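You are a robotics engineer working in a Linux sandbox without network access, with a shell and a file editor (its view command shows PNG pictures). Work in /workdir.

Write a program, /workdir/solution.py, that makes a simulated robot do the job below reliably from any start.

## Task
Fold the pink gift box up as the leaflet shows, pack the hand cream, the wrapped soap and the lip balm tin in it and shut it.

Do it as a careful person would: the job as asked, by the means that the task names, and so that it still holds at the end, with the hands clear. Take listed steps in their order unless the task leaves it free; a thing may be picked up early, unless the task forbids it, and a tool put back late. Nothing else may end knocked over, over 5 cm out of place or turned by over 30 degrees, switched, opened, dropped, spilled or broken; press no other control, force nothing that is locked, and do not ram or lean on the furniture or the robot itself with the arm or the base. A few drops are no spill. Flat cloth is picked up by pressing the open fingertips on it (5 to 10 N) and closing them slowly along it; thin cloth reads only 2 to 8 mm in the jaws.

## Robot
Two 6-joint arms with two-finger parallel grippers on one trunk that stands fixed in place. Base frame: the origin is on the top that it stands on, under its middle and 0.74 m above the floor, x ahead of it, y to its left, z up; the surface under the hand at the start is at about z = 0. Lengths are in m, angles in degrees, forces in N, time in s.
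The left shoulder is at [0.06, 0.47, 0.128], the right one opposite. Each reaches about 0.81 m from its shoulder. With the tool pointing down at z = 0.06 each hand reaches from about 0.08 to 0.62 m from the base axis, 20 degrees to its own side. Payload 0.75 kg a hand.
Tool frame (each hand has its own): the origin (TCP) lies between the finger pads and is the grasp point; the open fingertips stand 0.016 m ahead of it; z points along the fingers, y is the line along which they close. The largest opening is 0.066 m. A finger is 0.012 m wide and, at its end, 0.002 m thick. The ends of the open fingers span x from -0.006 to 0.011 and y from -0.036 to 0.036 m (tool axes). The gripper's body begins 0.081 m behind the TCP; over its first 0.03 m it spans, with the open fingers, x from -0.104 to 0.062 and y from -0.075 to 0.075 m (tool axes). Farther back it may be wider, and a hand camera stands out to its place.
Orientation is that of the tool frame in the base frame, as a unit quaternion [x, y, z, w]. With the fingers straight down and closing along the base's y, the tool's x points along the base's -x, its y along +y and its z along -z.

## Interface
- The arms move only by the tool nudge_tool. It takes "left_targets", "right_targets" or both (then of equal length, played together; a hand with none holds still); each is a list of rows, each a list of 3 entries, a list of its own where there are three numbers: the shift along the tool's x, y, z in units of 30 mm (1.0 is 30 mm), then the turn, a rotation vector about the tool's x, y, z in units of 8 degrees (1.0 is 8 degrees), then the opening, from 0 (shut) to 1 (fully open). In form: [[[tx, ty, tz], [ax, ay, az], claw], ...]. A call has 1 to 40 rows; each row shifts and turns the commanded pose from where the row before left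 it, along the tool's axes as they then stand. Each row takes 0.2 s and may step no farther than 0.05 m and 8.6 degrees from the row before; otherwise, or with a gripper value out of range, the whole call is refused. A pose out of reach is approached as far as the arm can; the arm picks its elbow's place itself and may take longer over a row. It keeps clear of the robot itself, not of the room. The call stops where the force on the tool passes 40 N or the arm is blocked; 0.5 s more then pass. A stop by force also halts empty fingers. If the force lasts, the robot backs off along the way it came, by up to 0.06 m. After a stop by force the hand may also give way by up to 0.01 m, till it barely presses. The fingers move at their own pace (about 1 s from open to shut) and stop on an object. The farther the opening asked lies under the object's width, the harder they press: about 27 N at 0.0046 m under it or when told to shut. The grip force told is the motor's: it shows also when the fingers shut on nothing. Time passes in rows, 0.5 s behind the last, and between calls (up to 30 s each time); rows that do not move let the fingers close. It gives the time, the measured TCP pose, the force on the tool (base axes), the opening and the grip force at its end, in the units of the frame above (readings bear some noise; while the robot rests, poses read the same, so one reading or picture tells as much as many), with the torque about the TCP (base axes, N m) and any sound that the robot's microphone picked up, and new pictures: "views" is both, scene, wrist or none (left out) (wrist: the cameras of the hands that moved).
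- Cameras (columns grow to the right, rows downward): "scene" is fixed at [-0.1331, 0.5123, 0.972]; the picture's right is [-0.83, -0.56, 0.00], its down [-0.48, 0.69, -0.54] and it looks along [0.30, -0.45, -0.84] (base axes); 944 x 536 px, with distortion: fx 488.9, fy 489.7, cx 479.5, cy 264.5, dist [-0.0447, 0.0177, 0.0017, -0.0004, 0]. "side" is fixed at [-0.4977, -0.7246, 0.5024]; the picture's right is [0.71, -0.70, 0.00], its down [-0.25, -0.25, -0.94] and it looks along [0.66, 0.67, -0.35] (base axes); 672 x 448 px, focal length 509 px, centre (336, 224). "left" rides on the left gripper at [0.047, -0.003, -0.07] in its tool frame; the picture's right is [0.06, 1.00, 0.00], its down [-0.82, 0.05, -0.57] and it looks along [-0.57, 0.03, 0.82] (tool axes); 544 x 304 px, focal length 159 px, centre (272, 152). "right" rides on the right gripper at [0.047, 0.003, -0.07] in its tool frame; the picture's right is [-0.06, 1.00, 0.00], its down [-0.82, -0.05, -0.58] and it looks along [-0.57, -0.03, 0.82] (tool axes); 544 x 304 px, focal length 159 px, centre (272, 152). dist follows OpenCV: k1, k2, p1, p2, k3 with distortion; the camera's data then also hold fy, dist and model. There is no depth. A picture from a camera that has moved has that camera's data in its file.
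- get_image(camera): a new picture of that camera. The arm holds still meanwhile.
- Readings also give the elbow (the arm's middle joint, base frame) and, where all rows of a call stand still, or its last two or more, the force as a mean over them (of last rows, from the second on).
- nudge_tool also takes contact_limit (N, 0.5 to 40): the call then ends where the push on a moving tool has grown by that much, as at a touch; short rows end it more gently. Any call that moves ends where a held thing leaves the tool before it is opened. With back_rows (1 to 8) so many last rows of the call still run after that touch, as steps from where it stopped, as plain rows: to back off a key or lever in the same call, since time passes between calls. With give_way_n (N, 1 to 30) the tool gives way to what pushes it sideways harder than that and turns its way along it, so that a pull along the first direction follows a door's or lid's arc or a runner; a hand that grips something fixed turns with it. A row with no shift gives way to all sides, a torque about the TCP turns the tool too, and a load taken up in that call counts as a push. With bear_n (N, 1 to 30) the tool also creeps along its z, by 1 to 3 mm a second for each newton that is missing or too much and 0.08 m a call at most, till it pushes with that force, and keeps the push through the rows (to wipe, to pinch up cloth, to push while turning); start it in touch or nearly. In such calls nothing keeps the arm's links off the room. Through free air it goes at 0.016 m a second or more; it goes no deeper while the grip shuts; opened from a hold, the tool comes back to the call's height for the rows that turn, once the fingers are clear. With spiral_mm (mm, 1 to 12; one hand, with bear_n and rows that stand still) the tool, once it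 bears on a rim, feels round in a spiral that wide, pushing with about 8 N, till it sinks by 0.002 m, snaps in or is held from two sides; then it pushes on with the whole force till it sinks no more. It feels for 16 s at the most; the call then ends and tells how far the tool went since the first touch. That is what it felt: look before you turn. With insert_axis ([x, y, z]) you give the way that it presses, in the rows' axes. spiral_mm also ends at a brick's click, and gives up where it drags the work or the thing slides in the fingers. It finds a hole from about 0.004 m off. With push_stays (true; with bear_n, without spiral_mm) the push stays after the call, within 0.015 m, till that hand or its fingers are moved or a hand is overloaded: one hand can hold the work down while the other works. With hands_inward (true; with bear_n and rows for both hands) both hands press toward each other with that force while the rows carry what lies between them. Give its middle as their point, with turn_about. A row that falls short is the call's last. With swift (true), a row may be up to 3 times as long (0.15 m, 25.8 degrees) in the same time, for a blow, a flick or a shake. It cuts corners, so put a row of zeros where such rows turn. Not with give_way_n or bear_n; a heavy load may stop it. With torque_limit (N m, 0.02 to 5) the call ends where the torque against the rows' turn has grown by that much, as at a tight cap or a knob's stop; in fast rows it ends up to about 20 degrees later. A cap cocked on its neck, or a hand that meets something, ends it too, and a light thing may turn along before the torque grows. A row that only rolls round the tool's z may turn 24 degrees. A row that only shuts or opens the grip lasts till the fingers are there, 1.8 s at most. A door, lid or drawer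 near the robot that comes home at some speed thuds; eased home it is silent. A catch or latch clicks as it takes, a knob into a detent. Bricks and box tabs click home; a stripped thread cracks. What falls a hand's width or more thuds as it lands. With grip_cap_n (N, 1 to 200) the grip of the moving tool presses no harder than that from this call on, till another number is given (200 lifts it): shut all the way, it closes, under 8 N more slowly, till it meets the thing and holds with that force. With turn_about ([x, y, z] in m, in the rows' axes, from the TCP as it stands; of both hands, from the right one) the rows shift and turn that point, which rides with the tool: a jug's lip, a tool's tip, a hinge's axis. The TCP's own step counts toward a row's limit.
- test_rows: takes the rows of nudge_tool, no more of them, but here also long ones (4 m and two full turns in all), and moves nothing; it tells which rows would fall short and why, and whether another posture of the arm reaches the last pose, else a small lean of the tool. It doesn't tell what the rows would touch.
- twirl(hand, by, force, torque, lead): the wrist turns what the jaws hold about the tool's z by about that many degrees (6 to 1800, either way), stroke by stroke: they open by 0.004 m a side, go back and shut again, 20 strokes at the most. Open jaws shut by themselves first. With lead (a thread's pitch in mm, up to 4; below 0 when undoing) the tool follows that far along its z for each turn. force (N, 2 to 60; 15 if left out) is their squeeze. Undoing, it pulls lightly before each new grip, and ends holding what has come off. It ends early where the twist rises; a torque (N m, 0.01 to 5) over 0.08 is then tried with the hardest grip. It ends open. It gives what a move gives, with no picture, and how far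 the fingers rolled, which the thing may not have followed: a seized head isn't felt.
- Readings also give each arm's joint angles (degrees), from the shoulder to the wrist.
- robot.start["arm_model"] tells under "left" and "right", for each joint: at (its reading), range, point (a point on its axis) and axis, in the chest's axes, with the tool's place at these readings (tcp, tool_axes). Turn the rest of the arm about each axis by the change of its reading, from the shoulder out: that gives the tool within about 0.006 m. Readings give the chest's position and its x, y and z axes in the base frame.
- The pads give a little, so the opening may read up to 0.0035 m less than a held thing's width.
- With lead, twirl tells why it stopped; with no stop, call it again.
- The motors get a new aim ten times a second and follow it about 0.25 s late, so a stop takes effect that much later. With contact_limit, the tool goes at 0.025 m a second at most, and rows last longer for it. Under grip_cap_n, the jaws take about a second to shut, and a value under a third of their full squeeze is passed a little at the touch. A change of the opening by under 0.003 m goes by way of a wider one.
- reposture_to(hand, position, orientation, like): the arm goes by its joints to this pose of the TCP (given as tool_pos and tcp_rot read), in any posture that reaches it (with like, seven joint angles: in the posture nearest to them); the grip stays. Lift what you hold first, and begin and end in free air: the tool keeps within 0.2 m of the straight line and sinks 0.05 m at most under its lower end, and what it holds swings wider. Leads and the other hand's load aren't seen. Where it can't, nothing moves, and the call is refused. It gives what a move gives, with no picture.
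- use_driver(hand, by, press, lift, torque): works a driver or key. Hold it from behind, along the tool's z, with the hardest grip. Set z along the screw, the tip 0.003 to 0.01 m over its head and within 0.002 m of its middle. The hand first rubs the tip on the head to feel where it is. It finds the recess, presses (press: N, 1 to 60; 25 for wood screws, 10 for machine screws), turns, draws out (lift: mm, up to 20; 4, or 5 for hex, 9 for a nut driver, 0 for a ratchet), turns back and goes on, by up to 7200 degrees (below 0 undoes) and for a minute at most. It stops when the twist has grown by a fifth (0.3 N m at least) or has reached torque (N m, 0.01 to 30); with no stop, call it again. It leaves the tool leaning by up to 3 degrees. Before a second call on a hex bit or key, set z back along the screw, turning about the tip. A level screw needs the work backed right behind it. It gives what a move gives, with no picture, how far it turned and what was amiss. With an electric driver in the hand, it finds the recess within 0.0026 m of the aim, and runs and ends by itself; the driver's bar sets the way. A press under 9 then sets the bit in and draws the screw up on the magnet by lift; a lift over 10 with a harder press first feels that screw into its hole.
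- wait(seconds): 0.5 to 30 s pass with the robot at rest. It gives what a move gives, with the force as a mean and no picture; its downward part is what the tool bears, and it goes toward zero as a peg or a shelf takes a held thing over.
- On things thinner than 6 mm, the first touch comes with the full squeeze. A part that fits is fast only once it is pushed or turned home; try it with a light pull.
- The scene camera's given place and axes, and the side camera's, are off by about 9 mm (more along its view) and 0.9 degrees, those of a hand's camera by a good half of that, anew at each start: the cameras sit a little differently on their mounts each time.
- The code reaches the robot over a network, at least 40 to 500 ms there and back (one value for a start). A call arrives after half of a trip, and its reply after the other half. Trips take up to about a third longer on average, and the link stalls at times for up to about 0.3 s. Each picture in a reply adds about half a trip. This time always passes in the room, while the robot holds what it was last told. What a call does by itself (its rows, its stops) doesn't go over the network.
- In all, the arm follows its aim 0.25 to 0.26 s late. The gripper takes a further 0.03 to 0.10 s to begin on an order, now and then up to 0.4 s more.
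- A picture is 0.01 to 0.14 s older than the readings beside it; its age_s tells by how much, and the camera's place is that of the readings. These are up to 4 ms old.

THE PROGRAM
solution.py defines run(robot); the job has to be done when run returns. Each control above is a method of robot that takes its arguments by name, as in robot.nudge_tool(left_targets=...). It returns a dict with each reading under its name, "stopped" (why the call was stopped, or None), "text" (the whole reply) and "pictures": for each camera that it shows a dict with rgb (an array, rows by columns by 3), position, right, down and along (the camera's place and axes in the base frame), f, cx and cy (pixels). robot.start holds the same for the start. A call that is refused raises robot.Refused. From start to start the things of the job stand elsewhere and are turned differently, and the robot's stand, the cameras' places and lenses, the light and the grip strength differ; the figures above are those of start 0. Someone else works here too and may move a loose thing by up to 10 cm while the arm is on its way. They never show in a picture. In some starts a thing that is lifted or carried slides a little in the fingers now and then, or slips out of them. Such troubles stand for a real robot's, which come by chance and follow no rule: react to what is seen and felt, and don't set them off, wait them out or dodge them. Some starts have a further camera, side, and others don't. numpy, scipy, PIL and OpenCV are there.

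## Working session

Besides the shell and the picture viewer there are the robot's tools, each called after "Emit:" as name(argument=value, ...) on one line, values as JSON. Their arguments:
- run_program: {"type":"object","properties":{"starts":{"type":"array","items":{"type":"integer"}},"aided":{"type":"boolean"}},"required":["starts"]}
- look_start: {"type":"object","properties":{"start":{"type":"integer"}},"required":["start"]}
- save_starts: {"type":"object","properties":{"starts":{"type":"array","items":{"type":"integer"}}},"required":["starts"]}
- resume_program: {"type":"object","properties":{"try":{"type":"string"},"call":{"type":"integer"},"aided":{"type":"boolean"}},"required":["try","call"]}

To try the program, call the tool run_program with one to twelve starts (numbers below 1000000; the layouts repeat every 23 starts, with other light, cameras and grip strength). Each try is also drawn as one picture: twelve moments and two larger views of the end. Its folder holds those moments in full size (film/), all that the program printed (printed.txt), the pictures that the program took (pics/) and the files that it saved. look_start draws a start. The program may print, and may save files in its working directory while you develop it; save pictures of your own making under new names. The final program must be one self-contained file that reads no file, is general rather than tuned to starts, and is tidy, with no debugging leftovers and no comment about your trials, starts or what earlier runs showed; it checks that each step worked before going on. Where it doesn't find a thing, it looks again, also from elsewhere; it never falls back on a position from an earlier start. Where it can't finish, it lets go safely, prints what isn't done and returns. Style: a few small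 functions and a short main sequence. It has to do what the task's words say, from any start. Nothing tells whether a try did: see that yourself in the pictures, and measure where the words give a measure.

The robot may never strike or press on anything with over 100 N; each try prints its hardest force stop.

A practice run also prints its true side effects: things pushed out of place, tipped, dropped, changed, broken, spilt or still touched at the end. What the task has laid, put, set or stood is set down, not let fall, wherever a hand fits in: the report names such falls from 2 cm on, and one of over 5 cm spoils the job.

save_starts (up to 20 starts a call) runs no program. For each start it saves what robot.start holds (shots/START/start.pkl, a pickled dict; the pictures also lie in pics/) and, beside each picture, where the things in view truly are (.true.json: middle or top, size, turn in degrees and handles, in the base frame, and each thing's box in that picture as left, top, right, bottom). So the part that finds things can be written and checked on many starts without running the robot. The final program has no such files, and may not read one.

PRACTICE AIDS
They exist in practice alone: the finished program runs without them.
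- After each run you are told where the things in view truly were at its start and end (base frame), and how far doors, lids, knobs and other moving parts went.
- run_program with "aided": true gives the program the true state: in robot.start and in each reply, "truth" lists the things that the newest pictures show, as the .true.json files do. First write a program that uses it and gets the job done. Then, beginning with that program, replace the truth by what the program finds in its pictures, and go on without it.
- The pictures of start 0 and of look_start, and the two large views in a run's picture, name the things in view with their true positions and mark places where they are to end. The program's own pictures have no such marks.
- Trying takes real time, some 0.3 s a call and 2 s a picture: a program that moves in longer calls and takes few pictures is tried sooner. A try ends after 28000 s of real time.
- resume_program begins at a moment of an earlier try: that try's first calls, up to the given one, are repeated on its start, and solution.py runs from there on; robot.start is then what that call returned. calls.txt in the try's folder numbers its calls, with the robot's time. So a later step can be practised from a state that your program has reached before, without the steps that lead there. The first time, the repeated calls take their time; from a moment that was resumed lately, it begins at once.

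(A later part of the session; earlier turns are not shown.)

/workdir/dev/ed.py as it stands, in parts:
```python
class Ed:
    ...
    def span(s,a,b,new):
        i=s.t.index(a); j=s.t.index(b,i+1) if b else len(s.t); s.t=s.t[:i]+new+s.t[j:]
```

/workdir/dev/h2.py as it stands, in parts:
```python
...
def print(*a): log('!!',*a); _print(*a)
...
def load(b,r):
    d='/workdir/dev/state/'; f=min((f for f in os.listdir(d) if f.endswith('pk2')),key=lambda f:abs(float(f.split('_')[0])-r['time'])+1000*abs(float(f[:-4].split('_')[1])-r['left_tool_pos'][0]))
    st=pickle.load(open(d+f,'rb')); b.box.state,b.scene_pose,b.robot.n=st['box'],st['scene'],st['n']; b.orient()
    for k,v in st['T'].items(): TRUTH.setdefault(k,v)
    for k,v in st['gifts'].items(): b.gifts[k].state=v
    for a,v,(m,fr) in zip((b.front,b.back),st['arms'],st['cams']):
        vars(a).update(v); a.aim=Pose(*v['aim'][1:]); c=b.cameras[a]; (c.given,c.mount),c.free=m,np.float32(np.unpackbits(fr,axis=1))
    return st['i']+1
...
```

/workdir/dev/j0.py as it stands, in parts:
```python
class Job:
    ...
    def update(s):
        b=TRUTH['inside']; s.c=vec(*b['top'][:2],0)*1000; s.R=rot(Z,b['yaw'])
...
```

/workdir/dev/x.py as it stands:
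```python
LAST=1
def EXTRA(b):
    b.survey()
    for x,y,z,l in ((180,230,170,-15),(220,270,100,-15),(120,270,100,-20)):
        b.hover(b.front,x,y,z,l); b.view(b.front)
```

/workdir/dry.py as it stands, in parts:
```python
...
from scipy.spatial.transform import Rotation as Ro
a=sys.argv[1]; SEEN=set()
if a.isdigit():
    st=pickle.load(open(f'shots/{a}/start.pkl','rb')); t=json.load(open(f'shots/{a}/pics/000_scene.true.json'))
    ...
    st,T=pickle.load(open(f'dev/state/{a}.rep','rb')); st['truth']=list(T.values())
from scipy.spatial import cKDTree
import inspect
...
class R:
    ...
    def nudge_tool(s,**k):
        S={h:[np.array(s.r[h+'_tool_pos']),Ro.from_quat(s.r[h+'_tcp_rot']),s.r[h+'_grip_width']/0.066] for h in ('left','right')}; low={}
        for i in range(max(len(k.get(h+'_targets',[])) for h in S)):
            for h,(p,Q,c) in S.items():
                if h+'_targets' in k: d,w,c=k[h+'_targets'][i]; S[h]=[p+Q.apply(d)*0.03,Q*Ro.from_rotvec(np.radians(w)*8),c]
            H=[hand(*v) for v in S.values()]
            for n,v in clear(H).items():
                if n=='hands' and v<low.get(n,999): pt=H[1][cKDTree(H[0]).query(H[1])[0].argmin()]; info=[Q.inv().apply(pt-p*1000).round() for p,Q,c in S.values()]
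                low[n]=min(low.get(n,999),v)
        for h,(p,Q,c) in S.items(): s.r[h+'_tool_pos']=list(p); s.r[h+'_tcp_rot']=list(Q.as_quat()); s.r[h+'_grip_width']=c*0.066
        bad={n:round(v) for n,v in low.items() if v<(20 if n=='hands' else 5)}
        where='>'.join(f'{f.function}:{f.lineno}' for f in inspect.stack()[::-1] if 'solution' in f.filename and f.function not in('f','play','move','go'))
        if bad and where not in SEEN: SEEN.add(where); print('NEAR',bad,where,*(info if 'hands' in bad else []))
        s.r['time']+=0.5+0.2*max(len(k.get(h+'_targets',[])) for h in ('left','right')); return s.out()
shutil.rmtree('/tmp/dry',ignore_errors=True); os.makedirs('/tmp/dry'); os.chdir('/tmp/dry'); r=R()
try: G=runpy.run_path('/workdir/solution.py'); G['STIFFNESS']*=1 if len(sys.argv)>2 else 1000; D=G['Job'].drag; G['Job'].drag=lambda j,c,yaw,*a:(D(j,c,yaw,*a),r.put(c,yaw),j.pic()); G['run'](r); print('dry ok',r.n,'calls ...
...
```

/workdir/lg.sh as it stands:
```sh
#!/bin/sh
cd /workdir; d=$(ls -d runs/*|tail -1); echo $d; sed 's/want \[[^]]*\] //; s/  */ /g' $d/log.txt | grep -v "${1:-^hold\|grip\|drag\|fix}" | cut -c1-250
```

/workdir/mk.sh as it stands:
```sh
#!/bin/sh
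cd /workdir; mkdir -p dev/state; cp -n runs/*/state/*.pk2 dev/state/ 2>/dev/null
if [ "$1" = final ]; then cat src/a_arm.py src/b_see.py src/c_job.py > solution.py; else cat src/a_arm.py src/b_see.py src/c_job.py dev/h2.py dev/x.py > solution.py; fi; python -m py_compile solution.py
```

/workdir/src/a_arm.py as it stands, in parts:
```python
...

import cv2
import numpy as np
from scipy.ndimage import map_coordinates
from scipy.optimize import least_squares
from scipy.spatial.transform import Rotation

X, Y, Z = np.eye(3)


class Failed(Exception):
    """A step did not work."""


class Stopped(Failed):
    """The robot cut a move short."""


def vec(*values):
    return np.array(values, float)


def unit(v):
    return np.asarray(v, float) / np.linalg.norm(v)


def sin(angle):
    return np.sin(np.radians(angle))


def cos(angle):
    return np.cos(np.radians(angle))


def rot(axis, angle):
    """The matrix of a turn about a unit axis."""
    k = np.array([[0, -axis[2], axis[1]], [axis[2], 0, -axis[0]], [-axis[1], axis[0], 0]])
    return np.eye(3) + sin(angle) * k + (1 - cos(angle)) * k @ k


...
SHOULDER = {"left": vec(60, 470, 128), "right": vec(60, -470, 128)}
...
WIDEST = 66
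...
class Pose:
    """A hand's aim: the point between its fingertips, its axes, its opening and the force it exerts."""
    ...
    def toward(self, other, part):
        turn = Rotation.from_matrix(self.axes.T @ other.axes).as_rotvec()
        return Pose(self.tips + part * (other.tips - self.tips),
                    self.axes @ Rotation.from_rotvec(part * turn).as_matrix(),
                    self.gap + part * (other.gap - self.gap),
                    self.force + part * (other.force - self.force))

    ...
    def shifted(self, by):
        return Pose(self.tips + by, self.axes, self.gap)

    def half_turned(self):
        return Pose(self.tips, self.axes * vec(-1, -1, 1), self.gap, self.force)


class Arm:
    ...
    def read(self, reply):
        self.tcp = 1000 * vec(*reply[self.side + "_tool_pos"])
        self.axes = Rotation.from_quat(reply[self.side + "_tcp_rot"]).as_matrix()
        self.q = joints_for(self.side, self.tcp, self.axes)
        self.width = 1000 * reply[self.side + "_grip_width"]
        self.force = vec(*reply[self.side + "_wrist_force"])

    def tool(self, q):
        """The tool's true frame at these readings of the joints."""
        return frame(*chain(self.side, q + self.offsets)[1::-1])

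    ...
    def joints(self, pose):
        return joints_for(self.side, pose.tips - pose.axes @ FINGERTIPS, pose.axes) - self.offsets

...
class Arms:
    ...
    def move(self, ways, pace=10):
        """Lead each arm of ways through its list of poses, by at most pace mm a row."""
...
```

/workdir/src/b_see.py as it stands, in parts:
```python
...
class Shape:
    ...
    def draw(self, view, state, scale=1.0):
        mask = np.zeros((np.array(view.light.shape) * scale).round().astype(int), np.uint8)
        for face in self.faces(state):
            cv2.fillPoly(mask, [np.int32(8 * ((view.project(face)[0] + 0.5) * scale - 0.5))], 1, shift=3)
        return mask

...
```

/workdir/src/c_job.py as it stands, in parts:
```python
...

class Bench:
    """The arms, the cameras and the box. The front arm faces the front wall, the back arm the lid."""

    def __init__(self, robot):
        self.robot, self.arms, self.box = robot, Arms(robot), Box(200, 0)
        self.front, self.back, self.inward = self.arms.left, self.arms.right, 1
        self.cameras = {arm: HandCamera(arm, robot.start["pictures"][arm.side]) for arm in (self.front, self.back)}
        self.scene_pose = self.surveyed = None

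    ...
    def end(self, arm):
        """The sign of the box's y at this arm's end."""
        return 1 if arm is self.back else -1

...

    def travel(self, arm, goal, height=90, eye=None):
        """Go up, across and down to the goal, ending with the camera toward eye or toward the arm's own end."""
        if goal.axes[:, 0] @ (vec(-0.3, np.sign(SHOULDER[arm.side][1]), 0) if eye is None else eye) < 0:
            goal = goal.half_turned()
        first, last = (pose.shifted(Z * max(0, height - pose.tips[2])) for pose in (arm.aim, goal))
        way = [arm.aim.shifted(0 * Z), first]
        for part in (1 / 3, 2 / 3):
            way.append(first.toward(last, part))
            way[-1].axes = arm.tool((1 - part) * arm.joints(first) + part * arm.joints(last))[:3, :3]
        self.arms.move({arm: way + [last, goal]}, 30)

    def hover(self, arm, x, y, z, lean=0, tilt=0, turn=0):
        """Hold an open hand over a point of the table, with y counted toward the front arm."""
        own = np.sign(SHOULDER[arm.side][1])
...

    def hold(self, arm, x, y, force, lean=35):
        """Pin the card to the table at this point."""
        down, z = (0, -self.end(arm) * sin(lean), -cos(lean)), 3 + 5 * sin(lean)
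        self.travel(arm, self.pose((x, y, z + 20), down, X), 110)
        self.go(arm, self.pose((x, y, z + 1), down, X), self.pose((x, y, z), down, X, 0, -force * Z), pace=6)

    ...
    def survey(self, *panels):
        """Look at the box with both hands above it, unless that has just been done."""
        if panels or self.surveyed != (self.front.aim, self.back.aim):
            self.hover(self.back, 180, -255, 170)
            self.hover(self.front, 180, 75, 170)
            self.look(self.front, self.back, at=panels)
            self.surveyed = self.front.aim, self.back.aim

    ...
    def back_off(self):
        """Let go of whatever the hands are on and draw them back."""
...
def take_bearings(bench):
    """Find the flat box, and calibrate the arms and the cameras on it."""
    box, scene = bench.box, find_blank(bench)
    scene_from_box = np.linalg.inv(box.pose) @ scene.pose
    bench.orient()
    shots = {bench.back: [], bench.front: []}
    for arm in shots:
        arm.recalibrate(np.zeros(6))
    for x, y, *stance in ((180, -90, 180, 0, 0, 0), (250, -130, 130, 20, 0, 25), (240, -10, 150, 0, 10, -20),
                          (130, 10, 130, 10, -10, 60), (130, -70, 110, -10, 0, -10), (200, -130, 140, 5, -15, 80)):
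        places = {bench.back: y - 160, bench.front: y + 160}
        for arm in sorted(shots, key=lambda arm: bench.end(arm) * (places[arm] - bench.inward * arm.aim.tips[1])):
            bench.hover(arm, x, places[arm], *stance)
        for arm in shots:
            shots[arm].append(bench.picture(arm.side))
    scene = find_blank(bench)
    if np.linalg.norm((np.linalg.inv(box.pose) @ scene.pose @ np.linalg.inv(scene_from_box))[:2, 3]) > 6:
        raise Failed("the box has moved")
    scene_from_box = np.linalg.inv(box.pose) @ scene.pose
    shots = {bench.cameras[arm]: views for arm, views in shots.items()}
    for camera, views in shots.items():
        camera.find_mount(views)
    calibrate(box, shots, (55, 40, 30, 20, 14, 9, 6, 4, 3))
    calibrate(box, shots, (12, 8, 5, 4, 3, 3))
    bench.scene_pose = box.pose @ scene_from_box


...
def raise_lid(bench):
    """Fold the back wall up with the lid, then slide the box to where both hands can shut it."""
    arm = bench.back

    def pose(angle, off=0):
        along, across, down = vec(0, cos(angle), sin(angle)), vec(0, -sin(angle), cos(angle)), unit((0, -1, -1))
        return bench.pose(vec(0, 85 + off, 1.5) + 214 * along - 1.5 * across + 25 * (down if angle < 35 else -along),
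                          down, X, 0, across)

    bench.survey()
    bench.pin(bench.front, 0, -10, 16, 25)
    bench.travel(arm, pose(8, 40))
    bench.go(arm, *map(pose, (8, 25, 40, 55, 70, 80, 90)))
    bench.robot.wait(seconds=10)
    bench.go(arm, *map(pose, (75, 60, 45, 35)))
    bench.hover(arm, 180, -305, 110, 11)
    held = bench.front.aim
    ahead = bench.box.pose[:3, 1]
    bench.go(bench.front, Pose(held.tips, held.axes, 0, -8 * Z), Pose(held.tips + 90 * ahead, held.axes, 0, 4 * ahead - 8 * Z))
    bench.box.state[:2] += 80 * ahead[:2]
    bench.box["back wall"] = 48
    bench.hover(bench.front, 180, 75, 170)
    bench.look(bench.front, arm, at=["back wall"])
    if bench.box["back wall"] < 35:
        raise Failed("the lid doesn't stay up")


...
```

Emit:
run_program(starts=[5], aided=true)

```text
start 5: the program crashed; ended at 100 s after 65 calls; force stops 0; side effects: none; picture: runs/062_start5/film.png
truly, at the start (base frame, m): pink gift box middle [0.166, -0.078, 0.002], turned -175.0 degrees; hand cream middle [0.233, 0.257, 0.019], turned -99.0 degrees; pink gift box inside top [0.166, -0.079, 0.003], turned -175.0 degrees; wrapped soap middle [0.16, 0.268, 0.019], turned -99.0 degrees; lip balm tin middle [0.085, 0.28, 0.019], turned -99.0 degrees; pink gift box left front ear middle [0.264, 0.043, 0.002], turned to -0.0 degrees (shut 90.0, open 0.0); pink gift box left side middle [0.273, -0.069, 0.002], turned to -0.0 degrees (shut 90.0, open 0.0); gift box leaflet middle [0.501, 0.029, 0.133], turned -83.0 degrees; pink gift box front wall middle [0.157, 0.034, 0.002], turned to -0.0 degrees (shut 90.0, open 0.0); pink gift box wall top middle [0.155, 0.063, 0.002], turned to -0.0 degrees (shut 90.0, open 0.0);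 pink gift box inner wall middle [0.153, 0.091, 0.002], turned to -0.0 degrees (shut 90.0, open 0.0); pink gift box left back ear middle [0.282, -0.181, 0.002], turned to 0.0 degrees (shut 90.0, open 0.0); pink gift box back wall middle [0.175, -0.19, 0.002], turned to -0.0 degrees (shut 90.0, open 0.0); pink gift box right front ear middle [0.05, 0.026, 0.002], turned to -0.0 degrees (shut 90.0, open 0.0); pink gift box right side middle [0.059, -0.086, 0.002], turned to -0.0 degrees (shut 90.0, open 0.0); gift goods board middle [0.158, 0.268, 0.005], turned -99.0 degrees
truly, at the end (base frame, m): pink gift box middle [0.166, -0.078, 0.002], turned -175.0 degrees; hand cream middle [0.233, 0.257, 0.019], turned -99.0 degrees; pink gift box inside top [0.166, -0.079, 0.003], turned -175.0 degrees; wrapped soap middle [0.16, 0.268, 0.019], turned -99.0 degrees; lip balm tin middle [0.085, 0.28, 0.019], turned -99.0 degrees; pink gift box wall top middle [0.155, 0.063, 0.002], turned to -0.0 degrees (shut 90.0, open 0.0); pink gift box inner wall middle [0.153, 0.091, 0.002], turned to -0.0 degrees (shut 90.0, open 0.0); pink gift box front wall middle [0.157, 0.034, 0.002], turned to -0.0 degrees (shut 90.0, open 0.0); pink gift box lid middle [0.183, -0.296, 0.002], turned to 0.0 degrees (shut 90.0, open 0.0); pink gift box back wall middle [0.175, -0.19, 0.002], turned to -0.0 degrees (shut 90.0, open 0.0); pink gift box left front ear middle [0.264, 0.043, 0.002], turned to -0.0 degrees (shut 90.0, open 0.0); pink gift box right lid wing middle [0.087, -0.307, 0.002], turned to 0.0 degrees (shut 90.0, open 0.0); pink gift box left lid wing middle [0.28, -0.292, 0.002], turned to 0.0 degrees (shut 90.0, open 0.0); pink gift box right back ear middle [0.068, -0.198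, 0.002], turned to 0.0 degrees (shut 90.0, open 0.0); pink gift box left back ear middle [0.282, -0.181, 0.002], turned to 0.0 degrees (shut 90.0, open 0.0); pink gift box right front ear middle [0.05, 0.026, 0.002], turned to -0.0 degrees (shut 90.0, open 0.0)
truly, parts that move: pink gift box left front ear turns from 90 (shut) to 0 (open) degrees: -0 at the start, -0 to -0 on the way, -0 at the end; pink gift box left side turns from 90 (shut) to 0 (open) degrees: -0 at the start, -0 to -0 on the way, -0 at the end; pink gift box front wall turns from 90 (shut) to 0 (open) degrees: -0 at the start, -0 to -0 on the way, -0 at the end; pink gift box wall top turns from 90 (shut) to 0 (open) degrees: -0 at the start, -0 to -0 on the way, -0 at the end; pink gift box inner wall turns from 90 (shut) to 0 (open) degrees: -0 at the start, -0 to -0 on the way, -0 at the end; pink gift box left back ear turns from 90 (shut) to 0 (open) degrees: 0 at the start, 0 to 0 on the way, 0 at the end; pink gift box back wall turns from 90 (shut) to 0 (open) degrees: -0 at the start, -0 to -0 on the way, -0 at the end; pink gift box right front ear turns from 90 (shut) to 0 (open) degrees: -0 at the start, -0 to -0 on the way, -0 at the end
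can't reach [130. 170. 130.] with joints [-82. -15.  33.  10.  61. -57.]
Trying to find the box: the left hand can't reach [130. 170. 130.] with joints [-82. -15.  33.  10.  61. -57.]
Trying to find the box: the left hand can't reach [130. 170. 130.] with joints [-82. -15.  33.  10.  61. -57.]
Trying to find the box: the left hand can't reach [130. 170. 130.] with joints [-82. -15.  33.  10.  61. -57.]
Traceback (most recent call last):
ValueError: not enough values to unpack (expected 2, got 0)

During handling of the above exception, another exception occurred:

Traceback (most recent call last):
  File "solution.py", line 1068, in run
    EXTRA(b)
    ~~~~~^^^
  File "solution.py", line 1073, in EXTRA
    b.survey()
    ~~~~~~~~^^
  File "solution.py", line 664, in survey
    self.look(self.front, self.back, at=panels)
    ~~~~~~~~~^^^^^^^^^^^^^^^^^^^^^^^^^^^^^^^^^^
  File "solution.py", line 1037, in spy_look
    try: return _look(s,*a,**k)
                ~~~~~^^^^^^^^^^
  File "solution.py", line 648, in look
    views = [self.view(arm) for arm in (None, *arms)]
             ~~~~~~~~~^^^^^
  File "solution.py", line 642, in view
    view.place(self.scene_pose, self.box.pose[:3, 3], 2.5, 0.3)
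    ~~~~~~~~~~^^^^^^^^^^^^^^^^^^^^^^^^^^^^^^^^^^^^^^^^^^^^^^^^^
  File "solution.py", line 292, in place
    self.pose, self.pivot, self.slack = pose, moved(np.linalg.inv(pose), pivot), np.repeat(vec(shift, turn), 3)
                                                    ~~~~~~~~~~~~~^^^^^^
numpy.linalg.LinAlgError: 0-dimensional array given. Array must be at least two-dimensional
```

```bash
cd /workdir; ./lg.sh | cut -c1-170; python -c "
import pickle,glob;r=pickle.load(open(sorted(glob.glob('runs/062*/tr/*'))[0],'rb'));print({k:v for k,v in r.items() if k!='truth'})"
```

```text
runs/062_start5
 . 1 anchor:214 
 . 2 anchor:214 
 . 3 take_bearings:725>find_blank:710 scene 
 . 4 take_bearings:735>hover:626>travel:620 B[ 1 162 180] e[0.5 2.2 1.3] w66.0 f[-2 -2 0] 
 . 5 take_bearings:735>hover:626>travel:620 F[ -22 -157 180] e[ 2.3 -0.3 -0.2] w66.0 f[ 2 -4 -2] 
 . 6 take_bearings:737 right 
 . 7 take_bearings:737 left 
 . 8 take_bearings:735>hover:626>travel:620 B[-66 207 130] e[2.1 0.4 0.5] w66.0 f[-3 -1 0] 
 . 9 take_bearings:735>hover:626>travel:620 F[ -89 -112 130] e[-0.3 0.5 -0.4] w66.0 f[0 0 1] 
 . 10 take_bearings:737 right 
 . 11 take_bearings:737 left 
 . 12 take_bearings:735>hover:626>travel:620 F[ -87 -233 150] e[0.5 0.4 0.2] w66.0 f[-1 4 0] 
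 . 13 take_bearings:735>hover:626>travel:620 B[-64 87 150] e[-1. 0.6 0.1] w66.0 f[ 2 3 -1] 
 . 14 take_bearings:737 right 
 . 15 take_bearings:737 left 
!! Trying to find the box: the left hand can't reach [130. 170. 130.] with joints [-82. -15. 33. 10. 61. -57.]
 . 16 back_off:701 F[ -87 -233 150] e[ 0.7 -0.9 0.3] w66.0 f[-2 3 0] 
 . 17 back_off:701 B[-64 87 150] e[-1.2 -0.2 0.7] w66.0 f[2 2 0] 
 . 18 take_bearings:725>find_blank:710 scene 
 . 19 take_bearings:735>hover:626>travel:620 B[ 1 161 180] e[-0.8 -0.5 0. ] w66.0 f[-2 -3 1] 
 . 20 take_bearings:735>hover:626>travel:620 F[ -22 -158 180] e[ 0.5 -0. -0. ] w66.0 f[ 1 -4 -1] 
 . 21 take_bearings:737 right 
 . 22 take_bearings:737 left 
 . 23 take_bearings:735>hover:626>travel:620 B[-66 206 130] e[ 0.7 0.2 -0.6] w66.0 f[-2 -2 0] 
 . 24 take_bearings:735>hover:626>travel:620 F[ -89 -113 130] e[ 0.2 -1.6 -0.7] w66.0 f[-1 0 2] 
 . 25 take_bearings:737 right 
 . 26 take_bearings:737 left 
 . 27 take_bearings:735>hover:626>travel:620 F[ -88 -233 150] e[0.3 0.5 0.9] w66.0 f[-1 4 0] 
 . 28 take_bearings:735>hover:626>travel:620 B[-65 86 150] e[ 0.5 -0.1 -0.1] w66.0 f[ 2 2 -1] 
 . 29 take_bearings:737 right 
 . 30 take_bearings:737 left 
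!! Trying to find the box: the left hand can't reach [130. 170. 130.] with joints [-82. -15. 33. 10. 61. -57.]
 . 31 back_off:701 F[ -88 -233 150] e[ 0.3 -0.7 1.3] w66.0 f[-2 3 0] 
 . 32 back_off:701 B[-65 86 150] e[-0. -0.6 0.5] w66.0 f[ 1 2 -2] 
 . 33 take_bearings:725>find_blank:710 scene 
 . 34 take_bearings:735>hover:626>travel:620 B[ 1 161 180] e[-0.1 -1.3 0.6] w66.0 f[-2 -1 1] 
 . 35 take_bearings:735>hover:626>travel:620 F[ -22 -158 180] e[ 1.1 -0.7 -0.1] w66.0 f[ 1 -3 1] 
 . 36 take_bearings:737 right 
 . 37 take_bearings:737 left 
 . 38 take_bearings:735>hover:626>travel:620 B[-66 206 130] e[ 1. 0.1 -0.1] w66.0 f[-2 -2 1] 
 . 39 take_bearings:735>hover:626>travel:620 F[ -89 -113 130] e[ 0.9 0.8 -1.4] w66.0 f[1 2 2] 
 . 40 take_bearings:737 right 
 . 41 take_bearings:737 left 
 . 42 take_bearings:735>hover:626>travel:620 F[ -87 -234 150] e[ 1. 0. -0.6] w66.0 f[-2 2 0] 
 . 43 take_bearings:735>hover:626>travel:620 B[-64 85 150] e[-0.7 0.4 0.9] w66.0 f[ 2 2 -2] 
 . 44 take_bearings:737 right 
 . 45 take_bearings:737 left 
!! Trying to find the box: the left hand can't reach [130. 170. 130.] with joints [-82. -15. 33. 10. 61. -57.]
 . 46 back_off:701 F[ -87 -234 150] e[ 1.3 -1. -0.3] w66.0 f[-1 3 1] 
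 . 47 back_off:701 B[-64 85 150] e[-1. -0. 1.4] w66.0 f[ 3 2 -1] 
 . 48 take_bearings:725>find_blank:710 scene 
 . 49 take_bearings:735>hover:626>travel:620 B[ 1 161 180] e[-0.9 -0.5 1.4] w66.0 f[-1 -3 2] 
 . 50 take_bearings:735>hover:626>travel:620 F[ -22 -159 180] e[1.1 0.5 0.1] w66.0 f[ 0 -4 -1] 
 . 51 take_bearings:737 right 
 . 52 take_bearings:737 left 
 . 53 take_bearings:735>hover:626>travel:620 B[-66 206 130] e[-0.5 0.8 -0.1] w66.0 f[-3 -2 0] 
 . 54 take_bearings:735>hover:626>travel:620 F[ -89 -114 130] e[1.3 0.8 0.3] w66.0 f[1 0 1] 
 . 55 take_bearings:737 right 
 . 56 take_bearings:737 left 
 . 57 take_bearings:735>hover:626>travel:620 F[ -88 -234 150] e[ 0.9 -0.3 -0.2] w66.0 f[-1 2 0] 
 . 58 take_bearings:735>hover:626>travel:620 B[-65 85 150] e[-0.2 0.1 0.3] w66.0 f[ 1 2 -1] 
 . 59 take_bearings:737 right 
 . 60 take_bearings:737 left 
!! Trying to find the box: the left hand can't reach [130. 170. 130.] with joints [-82. -15. 33. 10. 61. -57.]
 . 61 back_off:701 F[ -88 -234 150] e[ 1. -1.5 0.8] w66.0 f[-1 3 -1] 
 . 62 back_off:701 B[-65 85 150] e[-0.6 -0.4 0.7] w66.0 f[ 0 2 -1] 
GAVE UP find the box
 . 63 EXTRA:1073>survey:662>hover:626>travel:620 B[ 1 166 170] e[0.7 0.2 0.8] w66.0 f[-2 -3 1] 
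 . 64 EXTRA:1073>survey:663>hover:626>travel:620 F[ -22 -164 170] e[ 1.3 0. -0.6] w66.0 f[ 0 -4 0] 
 . 65 EXTRA:1073>survey:664>look:648 scene 
 look 65 2 err [ 3.4 -11.7 -0.9] 
{'stopped': None, 'text': 'taken', 'taken': ''}
```

```bash
cd /workdir; python - <<'E'
t=open('dry.py').read()
head=t[:t.index('a=sys.argv[1]')]+"a=sys.argv[1]; SEEN=set()\n"+t[t.index('from scipy.spatial import cKDTree'):t.index('shutil.rmtree')]
head=head.replace("if 'solution' in f.filename and f.function not in('f','play','move','go')","if 'c_job' in f.filename and f.function not in('f','play','move','go','run','attempt')")
head+='''
import cv2
st=pickle.load(open(f'shots/{a}/start.pkl','rb')); T={t['name']:t for t in json.load(open(f'shots/{a}/pics/000_scene.true.json'))['things']}; st['truth']=[]
for c in ('left','right','side'):
    if os.path.exists(f'shots/{a}/pics/000_{c}.true.json'): T.update({t['name']:t for t in json.load(open(f'shots/{a}/pics/000_{c}.true.json'))['things']})
G={}
for f in ('a_arm','b_see','c_job'): exec(compile(open(f'/workdir/src/{f}.py').read(),f'/workdir/src/{f}.py','exec'),G)
G['STIFFNESS']*=1000; B=[]; I=G['Bench'].__init__; G['Bench'].__init__=lambda s,r:(I(s,r),B.append(s))[0]
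pose=lambda t:[t['centre'][0]*1000,t['centre'][1]*1000,t['yaw']]
fing={h:np.median([cv2.imread(f).max(2) for f in __import__('glob').glob(f'runs/062_start5/pics/*{h}.png')],0)<75 for h in ('left','right')}
def get_image(s,camera):
    p=dict(st['pictures'][camera]); b=B[0]
    if camera!='scene':
        fr=lambda r:G['frame'](Ro.from_quat(r[camera+'_tcp_rot']).as_matrix(),np.array(r[camera+'_tool_pos'])*1000)
        m=fr(s.r)@np.linalg.inv(fr(st))@G['camera_pose'](p); p.update(right=m[:3,0],down=m[:3,1],along=m[:3,2],position=m[:3,3]/1000)
    v=G['View'](p); box=G['Box'](0,0); box.state[:3]=pose(T['pink gift box'])
    if b.scene_pose is not None: box=b.box
    im=np.zeros_like(p['rgb']); im[:]=(160,125,85); im[cv2.morphologyEx(box.draw(v,box.state),cv2.MORPH_CLOSE,np.ones((3,3)))>0]=(185,125,130)
    for k,g in getattr(b,'gifts',{}).items():
        im[g.draw(v,g.state if g.state[:2].any() else np.r_[pose(T[k]),9])>0]={'green':(60,100,70),'purple':(110,90,140),'gold':(150,115,40)}[g.colour]
    if camera!='scene': im[fing[camera]]=35
    p['rgb']=im; return {'pictures':{camera:p},'text':'taken'}
R.get_image=get_image; r=R(); r.r['text']='click'
if len(sys.argv)>2: G['Bench'].look=lambda s,*a,**k:0
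A=G['attempt']
def attempt(b,name,step,*x):
    try: step(b,*x)
    except G['Failed'] as e:
        import traceback; print('FAILED',name,e,'>'.join(f'{f.name}:{f.lineno}' for f in traceback.extract_tb(e.__traceback__) if 'c_job' in f.filename)); b.back_off()
    return True
G['attempt']=attempt
try: G['run'](r); print('dry ok',r.n,'calls',round(r.r['time']),'s')
except Exception:
    import traceback; print(''.join(traceback.format_exc().splitlines(True)[-12:]).replace('~','').replace('^','')); sys.exit(1)
'''
open('dry2.py','w').write(head)
from dev.ed import Ed
with Ed('/workdir/src/c_job.py') as e:
    e.sub("(130, 10, 130, 10, -10, 60), (130, -70, 110, -10, 0, -10)","(130, 0, 130, -5, -10, 60), (130, -70, 110, 10, 0, -10)")
E
time python dry2.py 5; python dry2.py 11 fast
```

```text
FAILED find the box the right fingertips can't be made out take_bearings:185
    view.place(self.scene_pose, self.box.pose[:3, 3], 2.5, 0.3)
    
  File "/workdir/src/b_see.py", line 35, in place
    self.pose, self.pivot, self.slack = pose, moved(np.linalg.inv(pose), pivot), np.repeat(vec(shift, turn), 3)
                                                    
    _assert_stacked_square(a)
    
    raise LinAlgError('%d-dimensional array given. Array must be '
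            'at least two-dimensional' % a.ndim)
numpy.linalg.LinAlgError: 0-dimensional array given. Array must be at least two-dimensional

FAILED find the box the right fingertips can't be made out take_bearings:185
NEAR {'hands': 6} raise_side:264>pin:110>hold:72>travel:61 [-107.  -29.  -85.] [-104.  -23.  -98.]
NEAR {'hands': 19} raise_side:265>stand_up:247>pry:215>braced:49>together:44 [-46. -93. -78.] [-40. -75. -81.]
NEAR {'hands': 19} raise_side:265>stand_up:247>pry:216>braced:49>together:44 [-46. -93. -78.] [-40. -75. -81.]
NEAR {'hands': 19} raise_side:265>stand_up:249>overfold:237>swing:233 [-33. -59. -21.] [-40. -75. -81.]
NEAR {'hands': 9} raise_side:265>stand_up:251>survey:104>hover:67>travel:61 [-111.  -27. -101.] [-104.  -23.  -85.]
NEAR {'hands': 2} raise_wing:335>pin:110>hold:72>travel:61 [-103.   24.  -99.] [-104.   11. -122.]
NEAR {'hands': 16} raise_wing:336>stand_up:247>pry:216>braced:49>together:44 [-53.  82. -77.] [-40.  75. -81.]
NEAR {'hands': 18} raise_wing:336>stand_up:249>overfold:237>swing:233 [-54.  80. -70.] [ -40.   75. -101.]
NEAR {'hands': 1} raise_wing:336>stand_up:251>survey:104>hover:67>travel:61 [-91.  11. -99.] [-104.   23.  -85.]
NEAR {'hands': 18} raise_wing:336>stand_up:247>pry:215>braced:49>together:44 [-55. -85. -79.] [-40. -75. -81.]
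NEAR {'hands': 6} raise_flap:370>survey:104>hover:67>travel:61 [-107.  -18. -100.] [-104.   11.  -85.]
The box is folded, packed and shut.
dry ok 161 calls 479 s
real	0m2.821s
user	0m2.707s
sys	0m0.175s
```

```bash
cd /workdir; python - <<'E'
from dev.ed import Ed
with Ed('/workdir/src/c_job.py') as e:
    e.span("    def travel(","    def hold(",'''    def travel(self, arm, goal, height=90, eye=None):
        self.arms.move({arm: route(arm, goal, height, eye)}, 30)

    def hover(self, places, lean=0, tilt=0, turn=0):
        """Hold each hand of places open at its point, whose y is counted toward the front arm."""
        ways = {}
        for arm, (x, y, z) in places.items():
            own = np.sign(SHOULDER[arm.side][1])
            axes = rot(X, -own * lean) @ rot(Y, tilt) @ rot(Z, own * turn) @ np.column_stack([own * Y, own * X, -Z])
            ways[arm] = route(arm, Pose((x, y * self.inward, z), axes, WIDEST), min(z, 100), axes[:, 0])
        self.arms.move(ways, 30)

''')
    e.sub('class Bench:','''def route(arm, goal, height, eye=None):
    """A way up, across and down to the goal, which ends with the camera toward eye or the arm's own end."""
    if goal.axes[:, 0] @ (vec(-0.3, np.sign(SHOULDER[arm.side][1]), 0) if eye is None else eye) < 0:
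        goal = goal.half_turned()
    first, last = (pose.shifted(Z * max(0, height - pose.tips[2])) for pose in (arm.aim, goal))
    way = [arm.aim.shifted(0 * Z), first]
    for part in (1 / 3, 2 / 3):
        way.append(first.toward(last, part))
        way[-1].axes = arm.tool((1 - part) * arm.joints(first) + part * arm.joints(last))[:3, :3]
    return way + [last, goal]


class Bench:''')
    e.sub('''            self.hover(self.back, 180, -255, 170)
            self.hover(self.front, 180, 75, 170)
''','''            self.hover({self.front: (180, 85, 170), self.back: (180, -295, 170)})
''')
    e.span("        places = {bench.back","        for arm in shots:\n            shots[arm].app",'''        bench.hover({bench.front: (x, y + 160, z), bench.back: (x, y - 160, z)}, *stance)
''')
    e.sub("for x, y, *stance","for x, y, z, *stance"); e.sub("                          (130, 0,","                             (130, 0,")
    e.sub("bench.hover(arm, 180, -305, 110, 11)","bench.hover({arm: (180, -305, 110)}, 11)")
    e.sub("bench.hover(bench.front, 180, 75, 170)","bench.hover({bench.front: (180, 85, 170)})")
with Ed('/workdir/dry2.py') as e: e.sub(",0)<75",",0)<48")
with Ed('/workdir/dev/x.py') as e: e.sub("b.hover(b.front,x,y,z,l)","b.hover({b.front:(x,y,z)},l)")
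E
time python dry2.py 5
```

```text
NEAR {'hands': 12} raise_side:269>stand_up:251>pry:219>braced:61>together:56 [-43.  86. -76.] [-40.  75. -81.]
NEAR {'hands': 12} raise_side:269>stand_up:251>pry:220>braced:61>together:56 [-43.  86. -76.] [-40.  75. -81.]
NEAR {'hands': 18} raise_side:269>stand_up:251>pry:221>braced:61>together:56 [-56.  82. -96.] [-40.  75. -81.]
NEAR {'hands': 13} raise_side:269>stand_up:253>overfold:241>swing:237 [-51.  82. -79.] [-22.  60. -44.]
NEAR {'hands': 17} raise_side:269>stand_up:253>overfold:242 [-40.  82. -65.] [-22.  42. -44.]
NEAR {'hands': 15} raise_side:269>stand_up:253>overfold:244 [-54.  77. -75.] [-17.  48. -29.]
NEAR {'hands': 4} raise_side:269>stand_up:255>survey:110>hover:74 [-42.  74. -85.] [-40.  75. -91.]
NEAR {'hands': 18} raise_wing:340>stand_up:251>pry:220>braced:61>together:56 [-53. -85. -75.] [-40. -75. -81.]
NEAR {'hands': 20} raise_wing:340>stand_up:253>overfold:241>swing:237 [ -55.  -87. -104.] [-40. -75. -81.]
NEAR {'hands': 11} raise_wing:340>stand_up:255>survey:110>hover:74 [-51. -76. -82.] [-40. -75. -81.]
NEAR {'hands': 18} raise_wing:340>stand_up:251>pry:219>braced:61>together:56 [-52.  76. -67.] [-40.  75. -81.]
NEAR {'hands': 18} raise_wing:340>stand_up:252>reach_behind:233 [-49.  90. -89.] [-40.  75. -81.]
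The box is folded, packed and shut.
dry ok 150 calls 445 s
real	0m20.839s
user	0m25.329s
sys	0m0.151s
```

```bash
cd /workdir; python - <<'E'
from dev.ed import Ed
with Ed('/workdir/src/c_job.py') as e:
    e.sub('''    first, last = (pose.shifted(Z * max(0, height - pose.tips[2])) for pose in (arm.aim, goal))
''','''    first = arm.aim.shifted(arm.aim.axes[:, 2] / arm.aim.axes[2, 2] * max(0, height - arm.aim.tips[2]))
    last = goal.shifted(Z * max(0, height - goal.tips[2]))
''')
with Ed('/workdir/dev/x.py') as e: e.sub("LAST=1","LAST=2")
E
python dry2.py 5 fast | grep -v "pry\|overfold"; ./mk.sh
```

```text
NEAR {'hands': 19} raise_wing:341>stand_up:253>reach_behind:233>travel:66 [-46. -93. -80.] [-40. -75. -81.]
The box is folded, packed and shut.
dry ok 139 calls 406 s
```

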